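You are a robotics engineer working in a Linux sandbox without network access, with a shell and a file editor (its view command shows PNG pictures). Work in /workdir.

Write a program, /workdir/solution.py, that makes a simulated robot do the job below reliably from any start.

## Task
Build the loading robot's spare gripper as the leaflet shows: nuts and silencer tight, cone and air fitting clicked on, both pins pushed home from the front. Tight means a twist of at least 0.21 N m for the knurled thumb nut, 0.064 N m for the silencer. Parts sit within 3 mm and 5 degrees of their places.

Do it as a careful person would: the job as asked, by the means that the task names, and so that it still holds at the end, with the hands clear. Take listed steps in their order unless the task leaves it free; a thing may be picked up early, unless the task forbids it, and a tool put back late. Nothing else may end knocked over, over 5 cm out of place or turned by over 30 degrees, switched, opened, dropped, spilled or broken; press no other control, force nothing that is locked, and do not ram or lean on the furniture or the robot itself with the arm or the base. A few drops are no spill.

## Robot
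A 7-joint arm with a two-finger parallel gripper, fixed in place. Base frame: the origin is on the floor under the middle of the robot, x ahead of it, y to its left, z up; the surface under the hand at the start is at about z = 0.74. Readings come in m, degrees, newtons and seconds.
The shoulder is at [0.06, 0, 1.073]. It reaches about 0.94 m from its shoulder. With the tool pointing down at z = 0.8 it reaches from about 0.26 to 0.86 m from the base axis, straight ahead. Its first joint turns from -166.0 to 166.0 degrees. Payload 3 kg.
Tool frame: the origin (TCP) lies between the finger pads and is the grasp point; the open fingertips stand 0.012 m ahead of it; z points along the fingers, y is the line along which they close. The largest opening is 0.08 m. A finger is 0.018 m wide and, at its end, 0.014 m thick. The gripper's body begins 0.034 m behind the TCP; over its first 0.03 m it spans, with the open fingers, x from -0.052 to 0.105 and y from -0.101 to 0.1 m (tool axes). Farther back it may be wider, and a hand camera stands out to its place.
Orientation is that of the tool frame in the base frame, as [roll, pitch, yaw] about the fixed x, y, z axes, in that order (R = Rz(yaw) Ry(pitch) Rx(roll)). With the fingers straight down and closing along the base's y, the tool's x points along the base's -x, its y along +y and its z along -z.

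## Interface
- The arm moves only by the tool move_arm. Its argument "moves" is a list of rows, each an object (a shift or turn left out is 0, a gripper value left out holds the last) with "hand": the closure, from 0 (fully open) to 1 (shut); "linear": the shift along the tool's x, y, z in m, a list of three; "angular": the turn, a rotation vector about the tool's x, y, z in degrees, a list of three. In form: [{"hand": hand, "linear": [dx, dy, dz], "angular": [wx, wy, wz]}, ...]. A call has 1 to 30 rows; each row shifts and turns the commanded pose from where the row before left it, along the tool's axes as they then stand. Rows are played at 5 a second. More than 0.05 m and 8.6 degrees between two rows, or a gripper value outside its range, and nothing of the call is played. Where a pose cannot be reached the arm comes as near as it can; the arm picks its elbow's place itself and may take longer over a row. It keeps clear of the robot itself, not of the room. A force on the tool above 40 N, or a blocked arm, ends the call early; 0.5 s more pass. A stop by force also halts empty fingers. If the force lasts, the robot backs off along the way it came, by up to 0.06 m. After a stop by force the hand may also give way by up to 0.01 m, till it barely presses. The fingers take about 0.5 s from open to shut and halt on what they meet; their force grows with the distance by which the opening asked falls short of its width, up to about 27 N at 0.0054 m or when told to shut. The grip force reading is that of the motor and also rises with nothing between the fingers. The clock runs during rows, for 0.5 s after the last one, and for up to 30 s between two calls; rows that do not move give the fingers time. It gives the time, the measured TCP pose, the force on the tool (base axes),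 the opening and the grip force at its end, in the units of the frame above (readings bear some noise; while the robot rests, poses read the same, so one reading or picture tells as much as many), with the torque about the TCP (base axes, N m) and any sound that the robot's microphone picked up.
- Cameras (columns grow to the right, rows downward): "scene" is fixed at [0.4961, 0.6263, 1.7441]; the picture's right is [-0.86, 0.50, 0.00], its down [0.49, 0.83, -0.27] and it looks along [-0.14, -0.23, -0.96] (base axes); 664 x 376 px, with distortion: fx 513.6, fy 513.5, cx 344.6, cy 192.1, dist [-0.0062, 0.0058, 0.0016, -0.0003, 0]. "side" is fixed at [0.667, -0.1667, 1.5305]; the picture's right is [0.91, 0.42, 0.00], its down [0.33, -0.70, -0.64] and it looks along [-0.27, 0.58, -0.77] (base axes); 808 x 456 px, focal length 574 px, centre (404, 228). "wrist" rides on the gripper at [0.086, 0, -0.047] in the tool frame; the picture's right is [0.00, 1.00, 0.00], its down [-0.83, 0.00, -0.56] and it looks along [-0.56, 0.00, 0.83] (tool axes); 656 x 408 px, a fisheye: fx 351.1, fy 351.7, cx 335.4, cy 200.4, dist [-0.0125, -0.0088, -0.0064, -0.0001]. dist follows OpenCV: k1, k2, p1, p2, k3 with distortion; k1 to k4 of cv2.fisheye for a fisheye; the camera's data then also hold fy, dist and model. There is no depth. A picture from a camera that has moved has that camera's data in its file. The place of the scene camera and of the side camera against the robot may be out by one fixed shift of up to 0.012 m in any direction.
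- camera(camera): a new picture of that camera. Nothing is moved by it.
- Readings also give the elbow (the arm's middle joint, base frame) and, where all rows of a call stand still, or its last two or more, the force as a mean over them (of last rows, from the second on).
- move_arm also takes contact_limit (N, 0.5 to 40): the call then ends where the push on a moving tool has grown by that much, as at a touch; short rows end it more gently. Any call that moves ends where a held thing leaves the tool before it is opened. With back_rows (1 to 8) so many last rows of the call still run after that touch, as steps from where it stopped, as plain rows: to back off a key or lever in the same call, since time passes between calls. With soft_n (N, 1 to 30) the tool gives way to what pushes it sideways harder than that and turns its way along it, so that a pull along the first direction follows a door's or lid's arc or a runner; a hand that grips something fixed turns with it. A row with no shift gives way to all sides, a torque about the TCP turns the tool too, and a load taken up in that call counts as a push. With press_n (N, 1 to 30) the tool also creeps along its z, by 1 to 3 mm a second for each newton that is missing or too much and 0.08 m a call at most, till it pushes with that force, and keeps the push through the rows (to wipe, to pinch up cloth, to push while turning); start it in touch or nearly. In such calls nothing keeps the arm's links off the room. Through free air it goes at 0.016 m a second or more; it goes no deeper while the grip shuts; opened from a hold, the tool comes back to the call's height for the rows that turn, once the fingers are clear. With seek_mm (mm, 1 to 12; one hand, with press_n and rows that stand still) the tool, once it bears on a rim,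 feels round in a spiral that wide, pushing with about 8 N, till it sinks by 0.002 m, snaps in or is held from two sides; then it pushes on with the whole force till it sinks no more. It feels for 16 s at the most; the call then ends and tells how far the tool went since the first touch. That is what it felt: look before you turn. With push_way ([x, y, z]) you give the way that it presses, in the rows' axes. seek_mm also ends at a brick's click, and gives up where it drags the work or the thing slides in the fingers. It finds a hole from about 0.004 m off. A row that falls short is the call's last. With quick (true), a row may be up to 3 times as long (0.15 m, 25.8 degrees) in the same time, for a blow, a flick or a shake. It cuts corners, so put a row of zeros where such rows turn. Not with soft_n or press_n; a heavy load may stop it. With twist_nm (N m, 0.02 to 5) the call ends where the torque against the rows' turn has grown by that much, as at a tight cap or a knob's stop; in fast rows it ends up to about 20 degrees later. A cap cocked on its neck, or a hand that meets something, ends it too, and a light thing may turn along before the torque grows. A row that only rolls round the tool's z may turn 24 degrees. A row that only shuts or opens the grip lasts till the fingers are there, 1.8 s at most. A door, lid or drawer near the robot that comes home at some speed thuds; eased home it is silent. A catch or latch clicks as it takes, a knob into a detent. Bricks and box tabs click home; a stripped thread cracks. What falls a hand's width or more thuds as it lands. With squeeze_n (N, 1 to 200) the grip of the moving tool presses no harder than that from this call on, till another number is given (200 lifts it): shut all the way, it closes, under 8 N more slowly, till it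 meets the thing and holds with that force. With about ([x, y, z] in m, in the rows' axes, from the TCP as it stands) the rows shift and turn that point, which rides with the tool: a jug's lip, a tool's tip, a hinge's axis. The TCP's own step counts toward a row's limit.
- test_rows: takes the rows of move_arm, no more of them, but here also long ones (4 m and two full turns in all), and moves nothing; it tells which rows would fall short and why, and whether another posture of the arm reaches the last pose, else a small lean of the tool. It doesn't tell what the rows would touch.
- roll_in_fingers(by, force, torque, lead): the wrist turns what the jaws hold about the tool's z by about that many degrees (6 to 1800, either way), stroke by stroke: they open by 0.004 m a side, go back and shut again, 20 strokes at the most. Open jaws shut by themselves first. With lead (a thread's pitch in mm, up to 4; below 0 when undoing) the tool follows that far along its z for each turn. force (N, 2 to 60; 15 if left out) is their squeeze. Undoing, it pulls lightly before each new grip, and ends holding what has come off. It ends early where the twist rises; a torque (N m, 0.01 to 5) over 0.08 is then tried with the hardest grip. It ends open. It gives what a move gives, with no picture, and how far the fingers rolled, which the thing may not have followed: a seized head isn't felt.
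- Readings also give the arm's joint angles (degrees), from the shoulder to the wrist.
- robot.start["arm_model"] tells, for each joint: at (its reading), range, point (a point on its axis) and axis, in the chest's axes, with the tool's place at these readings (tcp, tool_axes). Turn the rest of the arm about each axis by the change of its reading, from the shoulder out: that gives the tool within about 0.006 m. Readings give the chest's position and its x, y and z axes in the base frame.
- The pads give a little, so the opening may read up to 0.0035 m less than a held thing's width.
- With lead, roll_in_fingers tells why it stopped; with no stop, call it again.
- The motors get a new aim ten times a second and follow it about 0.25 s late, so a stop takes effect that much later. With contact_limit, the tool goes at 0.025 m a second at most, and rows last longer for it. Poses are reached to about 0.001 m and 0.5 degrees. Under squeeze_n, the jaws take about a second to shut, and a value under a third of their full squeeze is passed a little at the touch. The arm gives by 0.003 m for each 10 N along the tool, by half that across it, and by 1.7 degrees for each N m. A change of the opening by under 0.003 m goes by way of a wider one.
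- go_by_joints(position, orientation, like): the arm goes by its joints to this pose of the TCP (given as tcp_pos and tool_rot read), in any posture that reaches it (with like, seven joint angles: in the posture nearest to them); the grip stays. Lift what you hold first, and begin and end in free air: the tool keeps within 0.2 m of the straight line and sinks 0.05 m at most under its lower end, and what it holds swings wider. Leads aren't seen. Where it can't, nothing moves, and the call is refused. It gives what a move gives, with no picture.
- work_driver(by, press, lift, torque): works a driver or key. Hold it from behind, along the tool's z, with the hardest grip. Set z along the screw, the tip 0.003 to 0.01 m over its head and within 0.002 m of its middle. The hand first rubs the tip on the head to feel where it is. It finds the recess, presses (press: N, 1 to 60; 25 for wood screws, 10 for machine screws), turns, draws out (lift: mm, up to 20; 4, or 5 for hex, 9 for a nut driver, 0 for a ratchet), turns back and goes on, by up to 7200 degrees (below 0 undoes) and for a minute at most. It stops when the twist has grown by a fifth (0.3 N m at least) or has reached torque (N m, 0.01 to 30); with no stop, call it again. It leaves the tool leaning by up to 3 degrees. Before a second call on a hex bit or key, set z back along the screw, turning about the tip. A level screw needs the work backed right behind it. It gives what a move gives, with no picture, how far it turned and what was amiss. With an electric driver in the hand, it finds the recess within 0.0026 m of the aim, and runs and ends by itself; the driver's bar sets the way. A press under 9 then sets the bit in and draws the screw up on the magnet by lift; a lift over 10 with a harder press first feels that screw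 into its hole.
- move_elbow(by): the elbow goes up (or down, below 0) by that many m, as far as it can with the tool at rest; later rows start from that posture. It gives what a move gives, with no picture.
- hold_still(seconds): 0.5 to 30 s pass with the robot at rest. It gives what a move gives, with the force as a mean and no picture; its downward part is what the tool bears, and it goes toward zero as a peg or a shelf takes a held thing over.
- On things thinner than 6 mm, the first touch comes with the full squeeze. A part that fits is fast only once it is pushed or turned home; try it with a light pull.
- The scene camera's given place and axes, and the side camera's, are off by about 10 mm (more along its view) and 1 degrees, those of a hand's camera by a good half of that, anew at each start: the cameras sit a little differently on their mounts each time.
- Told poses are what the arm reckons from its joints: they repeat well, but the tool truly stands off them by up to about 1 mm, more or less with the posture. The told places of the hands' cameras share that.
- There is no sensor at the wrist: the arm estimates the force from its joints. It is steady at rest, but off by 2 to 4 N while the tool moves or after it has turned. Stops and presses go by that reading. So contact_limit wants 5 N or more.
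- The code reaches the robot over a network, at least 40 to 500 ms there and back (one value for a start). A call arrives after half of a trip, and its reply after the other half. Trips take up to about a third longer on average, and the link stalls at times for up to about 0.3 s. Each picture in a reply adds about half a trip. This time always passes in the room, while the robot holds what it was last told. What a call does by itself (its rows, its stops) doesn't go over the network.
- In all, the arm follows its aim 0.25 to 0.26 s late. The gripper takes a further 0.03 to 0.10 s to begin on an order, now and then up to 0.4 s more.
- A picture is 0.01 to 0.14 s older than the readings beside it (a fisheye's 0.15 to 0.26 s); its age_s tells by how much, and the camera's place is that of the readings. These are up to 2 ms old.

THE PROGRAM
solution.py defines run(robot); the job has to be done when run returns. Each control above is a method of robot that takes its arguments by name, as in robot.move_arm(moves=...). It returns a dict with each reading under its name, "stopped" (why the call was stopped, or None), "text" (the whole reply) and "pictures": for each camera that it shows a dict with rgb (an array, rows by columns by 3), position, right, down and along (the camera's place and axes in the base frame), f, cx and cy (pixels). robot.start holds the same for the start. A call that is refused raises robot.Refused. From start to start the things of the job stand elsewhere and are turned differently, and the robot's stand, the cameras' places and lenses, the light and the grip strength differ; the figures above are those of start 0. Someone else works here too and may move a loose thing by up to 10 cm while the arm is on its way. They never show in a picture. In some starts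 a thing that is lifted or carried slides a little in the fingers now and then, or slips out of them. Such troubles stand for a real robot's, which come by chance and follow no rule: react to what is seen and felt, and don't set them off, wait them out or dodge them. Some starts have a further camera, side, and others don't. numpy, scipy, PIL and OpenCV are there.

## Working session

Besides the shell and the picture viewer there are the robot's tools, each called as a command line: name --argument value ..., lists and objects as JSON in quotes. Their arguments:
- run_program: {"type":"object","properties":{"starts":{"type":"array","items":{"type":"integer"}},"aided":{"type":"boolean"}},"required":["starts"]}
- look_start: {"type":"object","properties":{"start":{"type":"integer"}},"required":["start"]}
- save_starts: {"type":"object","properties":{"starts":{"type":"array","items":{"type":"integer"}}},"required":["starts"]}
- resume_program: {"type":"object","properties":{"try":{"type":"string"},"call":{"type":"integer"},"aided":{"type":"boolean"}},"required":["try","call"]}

Start 0 reads:
t: 0.0
tcp_pos: [0.3465, 0.4396, 1.0605]
tool_rot: [180.0, 0.0, 180.0]
wrist_force: [0.0, 0.0, 0.0]
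wrist_torque: [0.0, 0.0, 0.0]
gripper_width: 0.0799
grip_force: 0.2
joint angles: [56.7, -3.2, 0.2, 124.0, 0.0, 59.2, 56.9]
elbow: [0.095, 0.0539, 1.3929]
chest position: [-0.0, 0.0002, 1.0729]
chest axes: [[1.0, 0.0, 0.0], [0.0, 1.0, 0.0], [0.0, 0.0, 1.0]]
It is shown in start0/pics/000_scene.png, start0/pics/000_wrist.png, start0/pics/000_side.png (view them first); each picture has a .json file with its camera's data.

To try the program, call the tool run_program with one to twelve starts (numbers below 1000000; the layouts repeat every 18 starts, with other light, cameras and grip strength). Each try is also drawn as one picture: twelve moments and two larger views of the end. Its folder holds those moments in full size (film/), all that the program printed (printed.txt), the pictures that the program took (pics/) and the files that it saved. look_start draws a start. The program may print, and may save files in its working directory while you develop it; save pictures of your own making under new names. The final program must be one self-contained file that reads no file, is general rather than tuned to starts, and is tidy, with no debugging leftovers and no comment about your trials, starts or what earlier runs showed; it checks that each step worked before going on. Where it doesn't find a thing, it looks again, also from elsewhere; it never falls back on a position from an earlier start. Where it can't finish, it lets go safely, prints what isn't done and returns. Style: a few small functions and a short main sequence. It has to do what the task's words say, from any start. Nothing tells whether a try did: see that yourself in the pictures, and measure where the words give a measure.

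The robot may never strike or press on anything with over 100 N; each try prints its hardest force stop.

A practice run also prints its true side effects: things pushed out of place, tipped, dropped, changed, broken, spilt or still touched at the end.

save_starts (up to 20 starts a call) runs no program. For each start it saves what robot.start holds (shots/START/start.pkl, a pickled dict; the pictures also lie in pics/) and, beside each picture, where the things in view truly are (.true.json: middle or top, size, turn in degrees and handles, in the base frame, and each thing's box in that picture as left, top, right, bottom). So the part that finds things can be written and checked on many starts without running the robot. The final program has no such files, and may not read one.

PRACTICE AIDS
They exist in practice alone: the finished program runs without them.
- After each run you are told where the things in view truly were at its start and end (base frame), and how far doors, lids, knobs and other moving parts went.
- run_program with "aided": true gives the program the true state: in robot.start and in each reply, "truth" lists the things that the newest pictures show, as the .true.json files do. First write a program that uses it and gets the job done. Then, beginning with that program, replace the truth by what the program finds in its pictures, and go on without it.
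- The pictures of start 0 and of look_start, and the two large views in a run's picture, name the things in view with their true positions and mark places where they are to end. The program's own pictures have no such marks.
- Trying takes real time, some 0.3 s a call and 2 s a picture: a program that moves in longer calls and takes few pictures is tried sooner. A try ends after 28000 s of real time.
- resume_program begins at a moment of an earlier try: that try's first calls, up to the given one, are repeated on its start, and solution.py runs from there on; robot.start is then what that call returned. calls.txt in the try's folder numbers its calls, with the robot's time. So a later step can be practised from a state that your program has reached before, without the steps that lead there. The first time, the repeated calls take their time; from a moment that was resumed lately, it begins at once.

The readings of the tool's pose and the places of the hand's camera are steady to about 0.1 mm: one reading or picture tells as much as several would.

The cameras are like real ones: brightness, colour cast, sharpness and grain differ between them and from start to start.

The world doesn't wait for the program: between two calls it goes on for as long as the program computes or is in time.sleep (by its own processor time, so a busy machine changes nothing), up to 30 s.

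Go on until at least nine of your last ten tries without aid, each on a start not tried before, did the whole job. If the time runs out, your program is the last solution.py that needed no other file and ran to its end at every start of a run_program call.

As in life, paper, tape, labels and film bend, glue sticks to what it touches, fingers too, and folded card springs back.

```bash
cd /workdir && ls -laR . | head -50 && for f in start0/pics/*.json; do echo $f; cat $f; echo; done; nproc; free -g; python3 -c "import sys, numpy, scipy, cv2, PIL; print(sys.version, numpy.__version__, scipy.__version__, cv2.__version__, PIL.__version__)"
```

```text
.:
total 16
drwxr-xr-x  4 agent agent 4096 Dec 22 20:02 .
drwxr-xr-x 22 root  root  4096 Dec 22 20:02 ..
drwxr-xr-x  2 agent agent 4096 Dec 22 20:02 pics
drwxr-xr-x  3 agent agent 4096 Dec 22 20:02 start0

./pics:
total 8
drwxr-xr-x 2 agent agent 4096 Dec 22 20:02 .
drwxr-xr-x 4 agent agent 4096 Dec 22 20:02 ..

./start0:
total 12
drwxr-xr-x 3 agent agent 4096 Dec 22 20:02 .
drwxr-xr-x 4 agent agent 4096 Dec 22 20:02 ..
drwxr-xr-x 2 agent agent 4096 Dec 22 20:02 pics

./start0/pics:
total 1300
drwxr-xr-x 2 agent agent   4096 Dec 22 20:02 .
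drwxr-xr-x 3 agent agent   4096 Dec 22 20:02 ..
-rw-r--r-- 1 agent agent    277 Jan  1  1970 000_scene.json
-rw-r--r-- 1 agent agent 409562 Jan  1  1970 000_scene.png
-rw-r--r-- 1 agent agent    196 Jan  1  1970 000_side.json
-rw-r--r-- 1 agent agent 524291 Jan  1  1970 000_side.png
-rw-r--r-- 1 agent agent    271 Jan  1  1970 000_wrist.json
-rw-r--r-- 1 agent agent 372673 Jan  1  1970 000_wrist.png
start0/pics/000_scene.json
{"position": [0.4961, 0.6263, 1.7441], "right": [-0.8638, 0.5039, 0.0], "down": [0.4854, 0.8321, -0.2683], "along": [-0.1352, -0.2318, -0.9633], "f": 513.6, "cx": 344.6, "cy": 192.1, "fy": 513.5, "dist": [-0.0062, 0.0058, 0.0016, -0.0003, 0], "model": "radial", "age_s": 0.082}
start0/pics/000_side.json
{"position": [0.667, -0.1667, 1.5305], "right": [0.9069, 0.4214, 0.0], "down": [0.325, -0.6993, -0.6367], "along": [-0.2683, 0.5774, -0.7711], "f": 574.5, "cx": 404.0, "cy": 228.0, "age_s": 0.082}
start0/pics/000_wrist.json
{"position": [0.2607, 0.4395, 1.1081], "right": [-0.0011, 1.0, 0.0], "down": [0.8265, 0.0008, 0.5629], "along": [0.5629, 0.0006, -0.8265], "f": 351.1, "cx": 335.4, "cy": 200.4, "fy": 351.7, "dist": [-0.0125, -0.0088, -0.0064, -0.0001], "model": "fisheye", "age_s": 0.234}
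2
               total        used        free      shared  buff/cache   available
Mem:               3           0           3           0           0           3
Swap:              0           0           0
3.13.15 (main, Aug  5 2026, 12:25:43) [GCC 15.3.0] 2.3.5 1.16.1 4.12.0 12.3.0
```

View /workdir/start0/pics/000_scene.png

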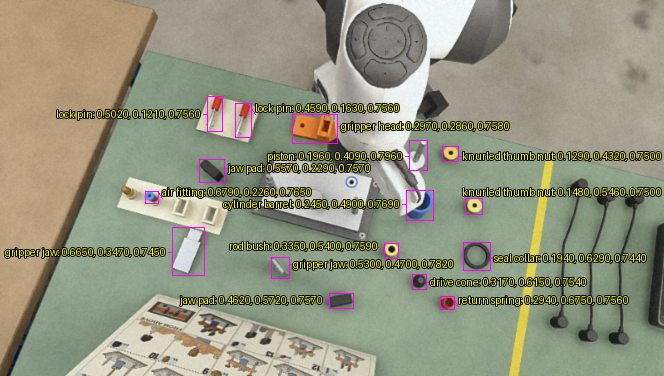

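View /workdir/start0/pics/000_wrist.png

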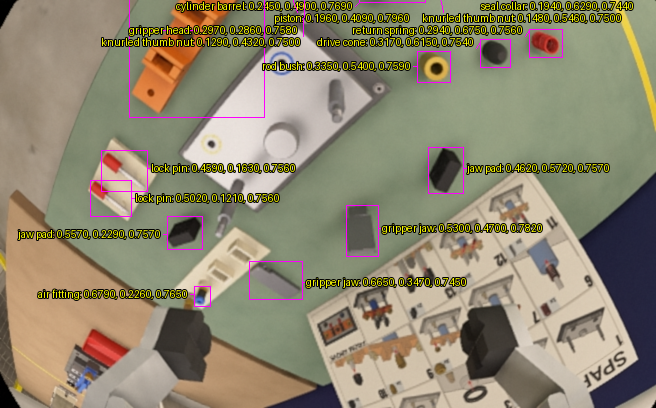

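View /workdir/start0/pics/000_side.png

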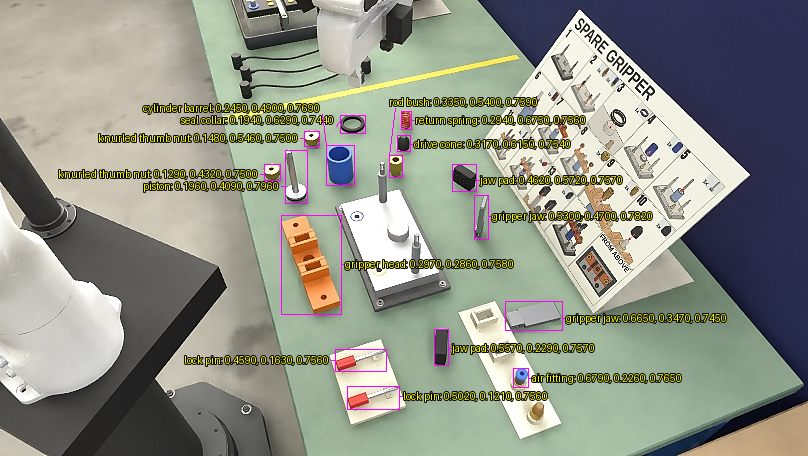

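save_starts --starts '[0,1,2,3,4,5,6,7,8,9,10,11,12,13,14,15,16,17]'

```text
shots/0: start.pkl, pics/000_scene.true.json, pics/000_wrist.true.json, pics/000_side.true.json
shots/1: start.pkl, pics/000_scene.true.json, pics/000_wrist.true.json, pics/000_side.true.json
shots/2: start.pkl, pics/000_scene.true.json, pics/000_wrist.true.json, pics/000_side.true.json
shots/3: start.pkl, pics/000_scene.true.json, pics/000_wrist.true.json, pics/000_side.true.json
shots/4: start.pkl, pics/000_scene.true.json, pics/000_wrist.true.json, pics/000_side.true.json
shots/5: start.pkl, pics/000_scene.true.json, pics/000_wrist.true.json, pics/000_side.true.json
shots/6: start.pkl, pics/000_scene.true.json, pics/000_wrist.true.json, pics/000_side.true.json
shots/7: start.pkl, pics/000_scene.true.json, pics/000_wrist.true.json, pics/000_side.true.json
shots/8: start.pkl, pics/000_scene.true.json, pics/000_wrist.true.json, pics/000_side.true.json
shots/9: start.pkl, pics/000_scene.true.json, pics/000_wrist.true.json, pics/000_side.true.json
shots/10: start.pkl, pics/000_scene.true.json, pics/000_wrist.true.json, pics/000_side.true.json
shots/11: start.pkl, pics/000_scene.true.json, pics/000_wrist.true.json, pics/000_side.true.json
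shots/12: start.pkl, pics/000_scene.true.json, pics/000_wrist.true.json, pics/000_side.true.json
shots/13: start.pkl, pics/000_scene.true.json, pics/000_wrist.true.json, pics/000_side.true.json
shots/14: start.pkl, pics/000_scene.true.json, pics/000_wrist.true.json, pics/000_side.true.json
shots/15: start.pkl, pics/000_scene.true.json, pics/000_wrist.true.json, pics/000_side.true.json
shots/16: start.pkl, pics/000_scene.true.json, pics/000_wrist.true.json, pics/000_side.true.json
shots/17: start.pkl, pics/000_scene.true.json, pics/000_wrist.true.json, pics/000_side.true.json
```

```bash
cd /workdir && ls -la shots/0 shots/0/pics && cat shots/0/pics/000_scene.true.json && python3 -c "
import pickle
s=pickle.load(open('shots/0/start.pkl','rb'))
for k,v in s.items():
    if k=='pictures':
        for c,p in v.items():
            print(c,{a:(b if a!='rgb' else b.shape) for a,b in p.items()})
    else: print(k,v)
"
```

```text
shots/0:
total 2612
drwxr-xr-x  3 agent agent    4096 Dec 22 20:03 .
drwxr-xr-x 20 agent agent    4096 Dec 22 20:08 ..
drwxr-xr-x  2 agent agent    4096 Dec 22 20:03 pics
-rw-r--r--  1 agent agent 2660542 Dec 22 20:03 start.pkl

shots/0/pics:
total 1276
drwxr-xr-x 2 agent agent   4096 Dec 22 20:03 .
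drwxr-xr-x 3 agent agent   4096 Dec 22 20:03 ..
-rw-r--r-- 1 agent agent    277 Jan  1  1970 000_scene.json
-rw-r--r-- 1 agent agent 400037 Jan  1  1970 000_scene.png
-rw-r--r-- 1 agent agent   2776 Jan  1  1970 000_scene.true.json
-rw-r--r-- 1 agent agent    196 Jan  1  1970 000_side.json
-rw-r--r-- 1 agent agent 512801 Jan  1  1970 000_side.png
-rw-r--r-- 1 agent agent   2777 Jan  1  1970 000_side.true.json
-rw-r--r-- 1 agent agent    271 Jan  1  1970 000_wrist.json
-rw-r--r-- 1 agent agent 354082 Jan  1  1970 000_wrist.png
-rw-r--r-- 1 agent agent   2772 Jan  1  1970 000_wrist.true.json
{"time_s": 0.0, "things": [{"name": "seal collar", "centre": [0.194, 0.629, 0.744], "size": [0.051, 0.051, 0.008], "yaw": -111.0, "tilt": 0, "foot_top_z": [0.74, 0.748], "box": [463, 242, 490, 270]}, {"name": "cylinder barrel", "centre": [0.245, 0.49, 0.769], "size": [0.047, 0.047, 0.058], "yaw": 55.0, "tilt": 0, "foot_top_z": [0.74, 0.798], "box": [406, 190, 433, 220]}, {"name": "piston", "centre": [0.196, 0.409, 0.796], "size": [0.037, 0.037, 0.112], "yaw": 138.0, "tilt": 0, "foot_top_z": [0.74, 0.852], "box": [409, 140, 427, 170]}, {"name": "return spring", "centre": [0.294, 0.675, 0.756], "size": [0.021, 0.02, 0.032], "yaw": -70.0, "tilt": 0, "foot_top_z": [0.74, 0.772], "box": [440, 296, 454, 309]}, {"name": "gripper head", "centre": [0.297, 0.286, 0.758], "size": [0.192, 0.044, 0.036], "yaw": -42.0, "tilt": 0, "foot_top_z": [0.74, 0.776], "box": [292, 114, 337, 143]}, {"name": "rod bush", "centre": [0.335, 0.54, 0.759], "size": [0.025, 0.025, 0.038], "yaw": -78.0, "tilt": 0, "foot_top_z": [0.74, 0.778], "box": [384, 243, 398, 258]}, {"name": "gripper jaw", "centre": [0.53, 0.47, 0.782], "size": [0.012, 0.032, 0.085], "yaw": -171.0, "tilt": 0, "foot_top_z": [0.74, 0.825], "box": [271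, 257, 289, 278]}, {"name": "lock pin", "centre": [0.459, 0.163, 0.756], "size": [0.016, 0.074, 0.016], "yaw": -45.0, "tilt": 5, "foot_top_z": [0.747, 0.765], "box": [235, 103, 251, 137]}, {"name": "jaw pad", "centre": [0.462, 0.572, 0.757], "size": [0.017, 0.041, 0.034], "yaw": -108.0, "tilt": 0, "foot_top_z": [0.74, 0.774], "box": [329, 293, 353, 308]}, {"name": "gripper jaw", "centre": [0.665, 0.347, 0.745], "size": [0.012, 0.032, 0.085], "yaw": -139.0, "tilt": 92, "foot_top_z": [0.738, 0.753], "box": [172, 227, 204, 275]}, {"name": "lock pin", "centre": [0.502, 0.121, 0.756], "size": [0.016, 0.074, 0.016], "yaw": -45.0, "tilt": 5, "foot_top_z": [0.747, 0.765], "box": [207, 96, 222, 131]}, {"name": "jaw pad", "centre": [0.557, 0.229, 0.757], "size": [0.017, 0.041, 0.034], "yaw": -160.0, "tilt": 0, "foot_top_z": [0.74, 0.774], "box": [199, 159, 224, 182]}, {"name": "drive cone", "centre": [0.317, 0.615, 0.754], "size": [0.025, 0.025, 0.028], "yaw": -50.0, "tilt": 0, "foot_top_z": [0.74, 0.768], "box": [412, 274, 426, 289]}, {"name": "knurled thumb nut", "centre": [0.129, 0.432, 0.75], "size": [0.029, 0.029, 0.021], "yaw": -36.0, "tilt": 0, "foot_top_z": [0.74, 0.761], "box": [442, 146, 458, 161]}, {"name": "knurled thumb nut", "centre": [0.148, 0.546, 0.75], "size": [0.029, 0.029, 0.021], "yaw": -10.0, "tilt": 0, "foot_top_z": [0.74, 0.761], "box": [465, 198, 482, 214]}, {"name": "air fitting", "centre": [0.679, 0.226, 0.765], "size": [0.017, 0.017, 0.036], "yaw": -45.0, "tilt": 0, "foot_top_z": [0.747, 0.783], "box": [145, 191, 158, 203]}]}stopped None
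text t: 0.0
tcp_pos: [0.3465, 0.4396, 1.0605]
tool_rot: [180.0, 0.0, 180.0]
wrist_force: [0.0, 0.0, 0.0]
wrist_torque: [0.0, 0.0, 0.0]
gripper_width: 0.0799
grip_force: 0.2
joint angles: [56.7, -3.2, 0.2, 124.0, 0.0, 59.2, 56.9]
elbow: [0.095, 0.0539, 1.3929]
chest position: [-0.0, 0.0002, 1.0729]
chest axes: [[1.0, 0.0, 0.0], [0.0, 1.0, 0.0], [0.0, 0.0, 1.0]]
t 0.0
tcp_pos [0.3465, 0.4396, 1.0605]
tool_rot [180.0, 0.0, 180.0]
wrist_force [0.0, 0.0, 0.0]
wrist_torque [0.0, 0.0, 0.0]
gripper_width 0.0799
grip_force 0.2
joint angles [56.7, -3.2, 0.2, 124.0, 0.0, 59.2, 56.9]
elbow [0.095, 0.0539, 1.3929]
chest position [-0.0, 0.0002, 1.0729]
chest axes [[1.0, 0.0, 0.0], [0.0, 1.0, 0.0], [0.0, 0.0, 1.0]]
scene {'position': array([0.4961, 0.6263, 1.7441]), 'right': array([-0.8638,  0.5039,  0.    ]), 'down': array([ 0.4854,  0.8321, -0.2683]), 'along': array([-0.1352, -0.2318, -0.9633]), 'f': 513.6, 'cx': 344.6, 'cy': 192.1, 'fy': 513.5, 'dist': array([-0.0062,  0.0058,  0.0016, -0.0003,  0.    ]), 'model': 'radial', 'age_s': 0.082, 'rgb': (376, 664, 3)}
wrist {'position': array([0.2607, 0.4395, 1.1081]), 'right': array([-0.0011,  1.    ,  0.    ]), 'down': array([8.265e-01, 8.000e-04, 5.629e-01]), 'along': array([ 5.629e-01,  6.000e-04, -8.265e-01]), 'f': 351.1, 'cx': 335.4, 'cy': 200.4, 'fy': 351.7, 'dist': array([-0.0125, -0.0088, -0.0064, -0.0001]), 'model': 'fisheye', 'age_s': 0.234, 'rgb': (408, 656, 3)}
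side {'position': array([ 0.667 , -0.1667,  1.5305]), 'right': array([0.9069, 0.4214, 0.    ]), 'down': array([ 0.325 , -0.6993, -0.6367]), 'along': array([-0.2683,  0.5774, -0.7711]), 'f': 574.5, 'cx': 404.0, 'cy': 228.0, 'age_s': 0.082, 'rgb': (456, 808, 3)}
arm_model {'at': [56.66, -3.22, 0.24, 123.99, 0.01, 59.24, 56.87], 'range': [[-164.0, 164.0], [-99.0, 99.0], [-164.0, 164.0], [6.0, 174.0], [-164.0, 164.0], [-33.0, 179.0], [-209.0, 119.0]], 'point': [[0.06, 0.0, 0.0], [0.06, 0.0, 0.0], [0.0502, -0.0148, 0.3155], [0.0952, 0.0542, 0.3201], [0.2985, 0.3659, 0.1945], [0.2985, 0.3659, 0.1945], [0.3466, 0.4396, 0.0875]], 'axis': [[0.0, 0.0, 1.0], [-0.8354, 0.5496, 0.0], [-0.0309, -0.0469, 0.9984], [-0.8377, 0.5461, -0.0002], [0.4693, 0.7197, -0.5117], [-0.8376, 0.5463, 0.0], [-0.0002, -0.0003, -1.0]], 'slides': [False, False, False, False, False, False, False], 'tcp': [0.3465, 0.4396, -0.0125], 'tool_axes': [[-1.0, -0.0003, 0.0002], [-0.0003, 1.0, -0.0003], [-0.0002, -0.0003, -1.0]]}
```

```bash
cd /workdir && python3 -c "
import pickle
for i in range(18):
    s=pickle.load(open(f'shots/{i}/start.pkl','rb'))
    print(i,s['tcp_pos'],s['tool_rot'],s.get('chest position'),s['arm_model'].keys() if 0 else '')
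    for c,p in s['pictures'].items():
        print('   ',c,{a:(b if a!='rgb' else b.shape) for a,b in p.items() if a not in ('right','down')})
"
```

```text
0 [0.3465, 0.4396, 1.0605] [180.0, 0.0, 180.0] [-0.0, 0.0002, 1.0729] 
    scene {'position': array([0.4961, 0.6263, 1.7441]), 'along': array([-0.1352, -0.2318, -0.9633]), 'f': 513.6, 'cx': 344.6, 'cy': 192.1, 'fy': 513.5, 'dist': array([-0.0062,  0.0058,  0.0016, -0.0003,  0.    ]), 'model': 'radial', 'age_s': 0.082, 'rgb': (376, 664, 3)}
    wrist {'position': array([0.2607, 0.4395, 1.1081]), 'along': array([ 5.629e-01,  6.000e-04, -8.265e-01]), 'f': 351.1, 'cx': 335.4, 'cy': 200.4, 'fy': 351.7, 'dist': array([-0.0125, -0.0088, -0.0064, -0.0001]), 'model': 'fisheye', 'age_s': 0.234, 'rgb': (408, 656, 3)}
    side {'position': array([ 0.667 , -0.1667,  1.5305]), 'along': array([-0.2683,  0.5774, -0.7711]), 'f': 574.5, 'cx': 404.0, 'cy': 228.0, 'age_s': 0.082, 'rgb': (456, 808, 3)}
1 [0.1138, -0.3637, 1.072] [-179.9, 0.1, 179.9] [0.0001, -0.0, 1.0728] 
    scene {'position': array([0.4981, 0.0506, 1.8106]), 'along': array([-0.1279, -0.1656, -0.9779]), 'f': 331.5, 'cx': 344.6, 'cy': 192.1, 'fy': 331.4, 'dist': array([-0.0062,  0.0058,  0.0016, -0.0003,  0.    ]), 'model': 'radial', 'age_s': 0.093, 'rgb': (376, 664, 3)}
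    wrist {'position': array([ 0.0279, -0.3633,  1.1193]), 'along': array([ 0.5642, -0.0019, -0.8256]), 'f': 351.1, 'cx': 335.4, 'cy': 200.4, 'fy': 351.7, 'dist': array([-0.0125, -0.0088, -0.0064, -0.0001]), 'model': 'fisheye', 'age_s': 0.247, 'rgb': (408, 656, 3)}
    side {'position': array([0.7368, 0.4751, 1.4703]), 'along': array([-0.3153, -0.6689, -0.6732]), 'f': 487.0, 'cx': 404.0, 'cy': 228.0, 'age_s': 0.095, 'rgb': (456, 808, 3)}
2 [0.3476, 0.1479, 1.138] [-180.0, 0.0, -180.0] [-0.0, 0.0001, 1.0731] 
    scene {'position': array([0.0225, 0.4413, 1.7863]), 'along': array([ 0.2389,  0.0185, -0.9709]), 'f': 332.8, 'cx': 344.6, 'cy': 192.1, 'fy': 332.7, 'dist': array([-0.0062,  0.0058,  0.0016, -0.0003,  0.    ]), 'model': 'radial', 'age_s': 0.04, 'rgb': (376, 664, 3)}
    wrist {'position': array([0.2618, 0.1477, 1.1854]), 'along': array([ 0.5626, -0.0017, -0.8267]), 'f': 351.1, 'cx': 335.4, 'cy': 200.4, 'fy': 351.7, 'dist': array([-0.0125, -0.0088, -0.0064, -0.0001]), 'model': 'fisheye', 'age_s': 0.17, 'rgb': (408, 656, 3)}
    side {'position': array([-0.3302,  0.7873,  1.428 ]), 'along': array([ 0.6642, -0.3912, -0.637 ]), 'f': 468.5, 'cx': 404.0, 'cy': 228.0, 'age_s': 0.046, 'rgb': (456, 808, 3)}
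3 [0.3869, 0.1365, 1.0672] [-179.9, -0.2, -179.9] [0.0001, -0.0001, 1.0729] 
    scene {'position': array([0.2782, 0.5243, 1.8841]), 'along': array([-0.0291, -0.1244, -0.9918]), 'f': 494.0, 'cx': 344.6, 'cy': 192.1, 'fy': 493.8, 'dist': array([-0.0062,  0.0058,  0.0016, -0.0003,  0.    ]), 'model': 'radial', 'age_s': 0.043, 'rgb': (376, 664, 3)}
    wrist {'position': array([0.3012, 0.1368, 1.1147]), 'along': array([ 0.5595, -0.0015, -0.8289]), 'f': 351.1, 'cx': 335.4, 'cy': 200.4, 'fy': 351.7, 'dist': array([-0.0125, -0.0088, -0.0064, -0.0001]), 'model': 'fisheye', 'age_s': 0.243, 'rgb': (408, 656, 3)}
    side {'position': array([-0.4124,  0.6424,  1.9777]), 'along': array([ 0.5135, -0.2037, -0.8336]), 'f': 606.3, 'cx': 404.0, 'cy': 228.0, 'age_s': 0.027, 'rgb': (456, 808, 3)}
4 [0.4227, -0.2628, 1.0614] [-180.0, 0.0, 180.0] [-0.0001, 0.0, 1.0728] 
    scene {'position': array([0.2976, 0.1425, 1.8411]), 'along': array([ 0.2321,  0.0958, -0.968 ]), 'f': 513.6, 'cx': 344.6, 'cy': 192.1, 'fy': 513.5, 'dist': array([-0.0062,  0.0058,  0.0016, -0.0003,  0.    ]), 'model': 'radial', 'age_s': 0.041, 'rgb': (376, 664, 3)}
    wrist {'position': array([ 0.3371, -0.2626,  1.1089]), 'along': array([ 5.615e-01, -3.000e-04, -8.274e-01]), 'f': 351.1, 'cx': 335.4, 'cy': 200.4, 'fy': 351.7, 'dist': array([-0.0125, -0.0088, -0.0064, -0.0001]), 'model': 'fisheye', 'age_s': 0.182, 'rgb': (408, 656, 3)}
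    side {'position': array([-0.0285,  1.0938,  1.6079]), 'along': array([ 0.4163, -0.6955, -0.5856]), 'f': 626.4, 'cx': 404.0, 'cy': 228.0, 'age_s': 0.046, 'rgb': (456, 808, 3)}
5 [0.343, 0.41, 1.0697] [-180.0, 0.0, 180.0] [-0.0, -0.0, 1.0731] 
    scene {'position': array([0.2365, 0.4129, 1.8374]), 'along': array([ 0.0769,  0.1105, -0.9909]), 'f': 408.3, 'cx': 344.6, 'cy': 192.1, 'fy': 408.2, 'dist': array([-0.0062,  0.0058,  0.0016, -0.0003,  0.    ]), 'model': 'radial', 'age_s': 0.025, 'rgb': (376, 664, 3)}
    wrist {'position': array([0.2572, 0.4103, 1.1171]), 'along': array([ 0.5631, -0.0012, -0.8264]), 'f': 351.1, 'cx': 335.4, 'cy': 200.4, 'fy': 351.7, 'dist': array([-0.0125, -0.0088, -0.0064, -0.0001]), 'model': 'fisheye', 'age_s': 0.201, 'rgb': (408, 656, 3)}
    side {'position': array([-0.37  ,  0.721 ,  1.4204]), 'along': array([ 0.7375, -0.2447, -0.6294]), 'f': 540.4, 'cx': 404.0, 'cy': 228.0, 'age_s': 0.051, 'rgb': (456, 808, 3)}
6 [0.0444, 0.4826, 1.0945] [-180.0, 0.0, -180.0] [-0.0002, 0.0001, 1.0731] 
    scene {'position': array([0.2608, 0.2707, 1.7747]), 'along': array([ 0.0806,  0.1713, -0.9819]), 'f': 400.1, 'cx': 344.6, 'cy': 192.1, 'fy': 400.0, 'dist': array([-0.0062,  0.0058,  0.0016, -0.0003,  0.    ]), 'model': 'radial', 'age_s': 0.089, 'rgb': (376, 664, 3)}
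    wrist {'position': array([-0.0412,  0.4825,  1.1418]), 'along': array([ 5.621e-01,  2.000e-04, -8.270e-01]), 'f': 351.1, 'cx': 335.4, 'cy': 200.4, 'fy': 351.7, 'dist': array([-0.0125, -0.0088, -0.0064, -0.0001]), 'model': 'fisheye', 'age_s': 0.191, 'rgb': (408, 656, 3)}
    side {'position': array([0.7667, 0.0022, 1.5133]), 'along': array([-0.4585,  0.486 , -0.7441]), 'f': 464.3, 'cx': 404.0, 'cy': 228.0, 'age_s': 0.097, 'rgb': (456, 808, 3)}
7 [0.3415, 0.3179, 1.1262] [180.0, -0.1, 179.8] [0.0, -0.0001, 1.0732] 
    scene {'position': array([0.0204, 0.6226, 1.7941]), 'along': array([ 0.1753, -0.0702, -0.982 ]), 'f': 348.8, 'cx': 344.6, 'cy': 192.1, 'fy': 348.7, 'dist': array([-0.0062,  0.0058,  0.0016, -0.0003,  0.    ]), 'model': 'radial', 'age_s': 0.048, 'rgb': (376, 664, 3)}
    wrist {'position': array([0.2561, 0.3182, 1.1738]), 'along': array([ 0.5614, -0.0019, -0.8275]), 'f': 351.1, 'cx': 335.4, 'cy': 200.4, 'fy': 351.7, 'dist': array([-0.0125, -0.0088, -0.0064, -0.0001]), 'model': 'fisheye', 'age_s': 0.216, 'rgb': (408, 656, 3)}
    side {'position': array([-0.9712,  0.6326,  2.0164]), 'along': array([ 0.7202, -0.0661, -0.6906]), 'f': 626.4, 'cx': 404.0, 'cy': 228.0, 'age_s': 0.037, 'rgb': (456, 808, 3)}
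8 [0.3976, 0.2787, 1.0656] [179.9, 0.0, 179.9] [-0.0, -0.0001, 1.0729] 
    scene {'position': array([0.5544, 0.1719, 1.8935]), 'along': array([-0.1245,  0.0453, -0.9912]), 'f': 358.9, 'cx': 344.6, 'cy': 192.1, 'fy': 358.8, 'dist': array([-0.0062,  0.0058,  0.0016, -0.0003,  0.    ]), 'model': 'radial', 'age_s': 0.044, 'rgb': (376, 664, 3)}
    wrist {'position': array([0.3121, 0.2789, 1.1129]), 'along': array([ 0.5631,  0.0009, -0.8264]), 'f': 351.1, 'cx': 335.4, 'cy': 200.4, 'fy': 351.7, 'dist': array([-0.0125, -0.0088, -0.0064, -0.0001]), 'model': 'fisheye', 'age_s': 0.245, 'rgb': (408, 656, 3)}
    side {'position': array([-0.076 , -0.789 ,  1.6414]), 'along': array([ 0.4345,  0.6936, -0.5745]), 'f': 626.4, 'cx': 404.0, 'cy': 228.0, 'age_s': 0.08, 'rgb': (456, 808, 3)}
9 [0.0309, 0.4985, 1.1151] [-180.0, 0.0, -180.0] [0.0001, -0.0001, 1.073] 
    scene {'position': array([0.2059, 0.3749, 1.8474]), 'along': array([ 0.0858, -0.0635, -0.9943]), 'f': 367.0, 'cx': 344.6, 'cy': 192.1, 'fy': 366.9, 'dist': array([-0.0062,  0.0058,  0.0016, -0.0003,  0.    ]), 'model': 'radial', 'age_s': 0.068, 'rgb': (376, 664, 3)}
    wrist {'position': array([-0.0534,  0.4983,  1.1596]), 'along': array([ 5.626e-01,  8.000e-04, -8.267e-01]), 'f': 351.1, 'cx': 335.4, 'cy': 200.4, 'fy': 351.7, 'dist': array([-0.0125, -0.0088, -0.0064, -0.0001]), 'model': 'fisheye', 'age_s': 0.171, 'rgb': (408, 656, 3)}
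    side {'position': array([ 0.4164, -0.4141,  1.9443]), 'along': array([-0.052 ,  0.6019, -0.7969]), 'f': 626.4, 'cx': 404.0, 'cy': 228.0, 'age_s': 0.097, 'rgb': (456, 808, 3)}
10 [0.3915, 0.3422, 1.045] [180.0, 0.0, -180.0] [-0.0001, -0.0001, 1.0729] 
    scene {'position': array([0.6233, 0.2573, 1.7883]), 'along': array([-0.233 , -0.0936, -0.968 ]), 'f': 419.3, 'cx': 344.6, 'cy': 192.1, 'fy': 419.2, 'dist': array([-0.0062,  0.0058,  0.0016, -0.0003,  0.    ]), 'model': 'radial', 'age_s': 0.021, 'rgb': (376, 664, 3)}
    wrist {'position': array([0.3055, 0.342 , 1.0922]), 'along': array([ 0.5618, -0.0015, -0.8272]), 'f': 351.1, 'cx': 335.4, 'cy': 200.4, 'fy': 351.7, 'dist': array([-0.0125, -0.0088, -0.0064, -0.0001]), 'model': 'fisheye', 'age_s': 0.23, 'rgb': (408, 656, 3)}
    side {'position': array([ 0.2982, -0.4111,  1.6057]), 'along': array([ 0.1319,  0.5626, -0.8161]), 'f': 550.4, 'cx': 404.0, 'cy': 228.0, 'age_s': 0.023, 'rgb': (456, 808, 3)}
11 [0.431, -0.2116, 1.0702] [-180.0, -0.1, 180.0] [-0.0001, -0.0, 1.0731] 
    scene {'position': array([0.1605, 0.2771, 1.8191]), 'along': array([ 0.2322, -0.0736, -0.9699]), 'f': 359.4, 'cx': 344.6, 'cy': 192.1, 'fy': 359.3, 'dist': array([-0.0062,  0.0058,  0.0016, -0.0003,  0.    ]), 'model': 'radial', 'age_s': 0.028, 'rgb': (376, 664, 3)}
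    wrist {'position': array([ 0.3452, -0.2114,  1.1174]), 'along': array([ 5.616e-01,  4.000e-04, -8.274e-01]), 'f': 351.1, 'cx': 335.4, 'cy': 200.4, 'fy': 351.7, 'dist': array([-0.0125, -0.0088, -0.0064, -0.0001]), 'model': 'fisheye', 'age_s': 0.208, 'rgb': (408, 656, 3)}
    side {'position': array([-0.2777,  0.9145,  2.212 ]), 'along': array([ 0.3984, -0.4662, -0.7899]), 'f': 626.4, 'cx': 404.0, 'cy': 228.0, 'age_s': 0.024, 'rgb': (456, 808, 3)}
12 [0.3389, 0.3473, 1.091] [180.0, 0.0, -180.0] [0.0, -0.0001, 1.073] 
    scene {'position': array([0.48  , 0.5885, 1.7821]), 'along': array([-0.2499, -0.1639, -0.9543]), 'f': 431.0, 'cx': 344.6, 'cy': 192.1, 'fy': 430.9, 'dist': array([-0.0062,  0.0058,  0.0016, -0.0003,  0.    ]), 'model': 'radial', 'age_s': 0.128, 'rgb': (376, 664, 3)}
    wrist {'position': array([0.2533, 0.3471, 1.1382]), 'along': array([ 0.5629, -0.0014, -0.8265]), 'f': 351.1, 'cx': 335.4, 'cy': 200.4, 'fy': 351.7, 'dist': array([-0.0125, -0.0088, -0.0064, -0.0001]), 'model': 'fisheye', 'age_s': 0.173, 'rgb': (408, 656, 3)}
    side {'position': array([-0.4898,  0.6907,  1.8697]), 'along': array([ 0.5936, -0.1388, -0.7927]), 'f': 626.4, 'cx': 404.0, 'cy': 228.0, 'age_s': 0.121, 'rgb': (456, 808, 3)}
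13 [0.3319, 0.354, 1.0955] [-180.0, 0.0, -180.0] [0.0002, -0.0001, 1.0731] 
    scene {'position': array([0.3633, 0.6967, 1.7859]), 'along': array([-0.052 , -0.3265, -0.9438]), 'f': 395.4, 'cx': 344.6, 'cy': 192.1, 'fy': 395.3, 'dist': array([-0.0062,  0.0058,  0.0016, -0.0003,  0.    ]), 'model': 'radial', 'age_s': 0.049, 'rgb': (376, 664, 3)}
    wrist {'position': array([0.246 , 0.3539, 1.1431]), 'along': array([ 5.626e-01,  2.000e-04, -8.267e-01]), 'f': 351.1, 'cx': 335.4, 'cy': 200.4, 'fy': 351.7, 'dist': array([-0.0125, -0.0088, -0.0064, -0.0001]), 'model': 'fisheye', 'age_s': 0.2, 'rgb': (408, 656, 3)}
    side {'position': array([ 0.5587, -0.3716,  1.3674]), 'along': array([-0.2549,  0.7791, -0.5727]), 'f': 626.4, 'cx': 404.0, 'cy': 228.0, 'age_s': 0.075, 'rgb': (456, 808, 3)}
14 [0.178, -0.4771, 1.0759] [-180.0, 0.0, 180.0] [-0.0, 0.0, 1.073] 
    scene {'position': array([ 0.1377, -0.594 ,  2.148 ]), 'along': array([ 0.1334,  0.2086, -0.9689]), 'f': 448.2, 'cx': 344.6, 'cy': 192.1, 'fy': 448.0, 'dist': array([-0.0062,  0.0058,  0.0016, -0.0003,  0.    ]), 'model': 'radial', 'age_s': 0.033, 'rgb': (376, 664, 3)}
    wrist {'position': array([ 0.092 , -0.4773,  1.1232]), 'along': array([ 0.5615, -0.002 , -0.8275]), 'f': 351.1, 'cx': 335.4, 'cy': 200.4, 'fy': 351.7, 'dist': array([-0.0125, -0.0088, -0.0064, -0.0001]), 'model': 'fisheye', 'age_s': 0.236, 'rgb': (408, 656, 3)}
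    side {'position': array([0.4354, 0.2642, 1.6495]), 'along': array([-0.1262, -0.5264, -0.8408]), 'f': 521.0, 'cx': 404.0, 'cy': 228.0, 'age_s': 0.043, 'rgb': (456, 808, 3)}
15 [0.4219, 0.1331, 1.0836] [180.0, -0.1, 180.0] [0.0001, -0.0, 1.0728] 
    scene {'position': array([-0.1668,  0.4114,  2.1226]), 'along': array([ 0.3017,  0.0095, -0.9534]), 'f': 466.0, 'cx': 344.6, 'cy': 192.1, 'fy': 465.9, 'dist': array([-0.0062,  0.0058,  0.0016, -0.0003,  0.    ]), 'model': 'radial', 'age_s': 0.037, 'rgb': (376, 664, 3)}
    wrist {'position': array([0.3363, 0.1334, 1.1309]), 'along': array([ 5.598e-01, -4.000e-04, -8.286e-01]), 'f': 351.1, 'cx': 335.4, 'cy': 200.4, 'fy': 351.7, 'dist': array([-0.0125, -0.0088, -0.0064, -0.0001]), 'model': 'fisheye', 'age_s': 0.22, 'rgb': (408, 656, 3)}
    side {'position': array([-0.4112,  0.6754,  1.4155]), 'along': array([ 0.7344, -0.2919, -0.6128]), 'f': 518.5, 'cx': 404.0, 'cy': 228.0, 'age_s': 0.029, 'rgb': (456, 808, 3)}
16 [0.4393, 0.2595, 1.0665] [180.0, 0.0, 180.0] [-0.0001, -0.0001, 1.073] 
    scene {'position': array([ 0.4738, -0.2998,  1.8179]), 'along': array([ 0.1291,  0.2815, -0.9508]), 'f': 345.0, 'cx': 344.6, 'cy': 192.1, 'fy': 344.9, 'dist': array([-0.0062,  0.0058,  0.0016, -0.0003,  0.    ]), 'model': 'radial', 'age_s': 0.046, 'rgb': (376, 664, 3)}
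    wrist {'position': array([0.3533, 0.2595, 1.114 ]), 'along': array([ 0.5611, -0.0016, -0.8277]), 'f': 351.1, 'cx': 335.4, 'cy': 200.4, 'fy': 351.7, 'dist': array([-0.0125, -0.0088, -0.0064, -0.0001]), 'model': 'fisheye', 'age_s': 0.19, 'rgb': (408, 656, 3)}
    side {'position': array([ 0.1434, -0.9573,  1.6832]), 'along': array([ 0.359 ,  0.6999, -0.6175]), 'f': 626.4, 'cx': 404.0, 'cy': 228.0, 'age_s': 0.054, 'rgb': (456, 808, 3)}
17 [0.1469, 0.4186, 1.1317] [-180.0, 0.0, -180.0] [-0.0001, 0.0002, 1.0729] 
    scene {'position': array([0.3613, 0.1696, 1.7491]), 'along': array([ 0.0643,  0.1702, -0.9833]), 'f': 432.9, 'cx': 344.6, 'cy': 192.1, 'fy': 432.8, 'dist': array([-0.0062,  0.0058,  0.0016, -0.0003,  0.    ]), 'model': 'radial', 'age_s': 0.025, 'rgb': (376, 664, 3)}
    wrist {'position': array([0.061 , 0.4187, 1.1791]), 'along': array([ 0.5621, -0.0009, -0.8271]), 'f': 351.1, 'cx': 335.4, 'cy': 200.4, 'fy': 351.7, 'dist': array([-0.0125, -0.0088, -0.0064, -0.0001]), 'model': 'fisheye', 'age_s': 0.18, 'rgb': (408, 656, 3)}
    side {'position': array([ 0.8881, -0.3934,  1.7031]), 'along': array([-0.3622,  0.6251, -0.6914]), 'f': 626.4, 'cx': 404.0, 'cy': 228.0, 'age_s': 0.038, 'rgb': (456, 808, 3)}
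```

```bash
cd /workdir && mkdir -p dev && cat > dev/mont.py <<'E'
import sys, cv2, numpy as np
def mont(files, out, cols=2, w=None, scale=None):
    ims=[cv2.imread(f) if isinstance(f,str) else f for f in files]
    if w: ims=[cv2.resize(i,(w,int(i.shape[0]*w/i.shape[1])),interpolation=cv2.INTER_AREA if w<i.shape[1] else cv2.INTER_CUBIC) for i in ims]
    if scale: ims=[cv2.resize(i,None,fx=scale,fy=scale,interpolation=cv2.INTER_CUBIC) for i in ims]
    H=max(i.shape[0] for i in ims); W=max(i.shape[1] for i in ims)
    rows=(len(ims)+cols-1)//cols
    o=np.zeros((rows*H,cols*W,3),np.uint8)
    for k,i in enumerate(ims):
        o[k//cols*H:k//cols*H+i.shape[0],k%cols*W:k%cols*W+i.shape[1]]=i
    cv2.imwrite(out,o)
if __name__=='__main__':
    mont(sys.argv[3:],sys.argv[1],int(sys.argv[2]))
E
python3 dev/mont.py dev/m1.png 2 shots/{0,1,2,3,4,5}/pics/000_side.png; python3 dev/mont.py dev/m2.png 3 shots/{0,1,2,3,4,5,6,7,8}/pics/000_scene.png
```

```text
(no output)
```

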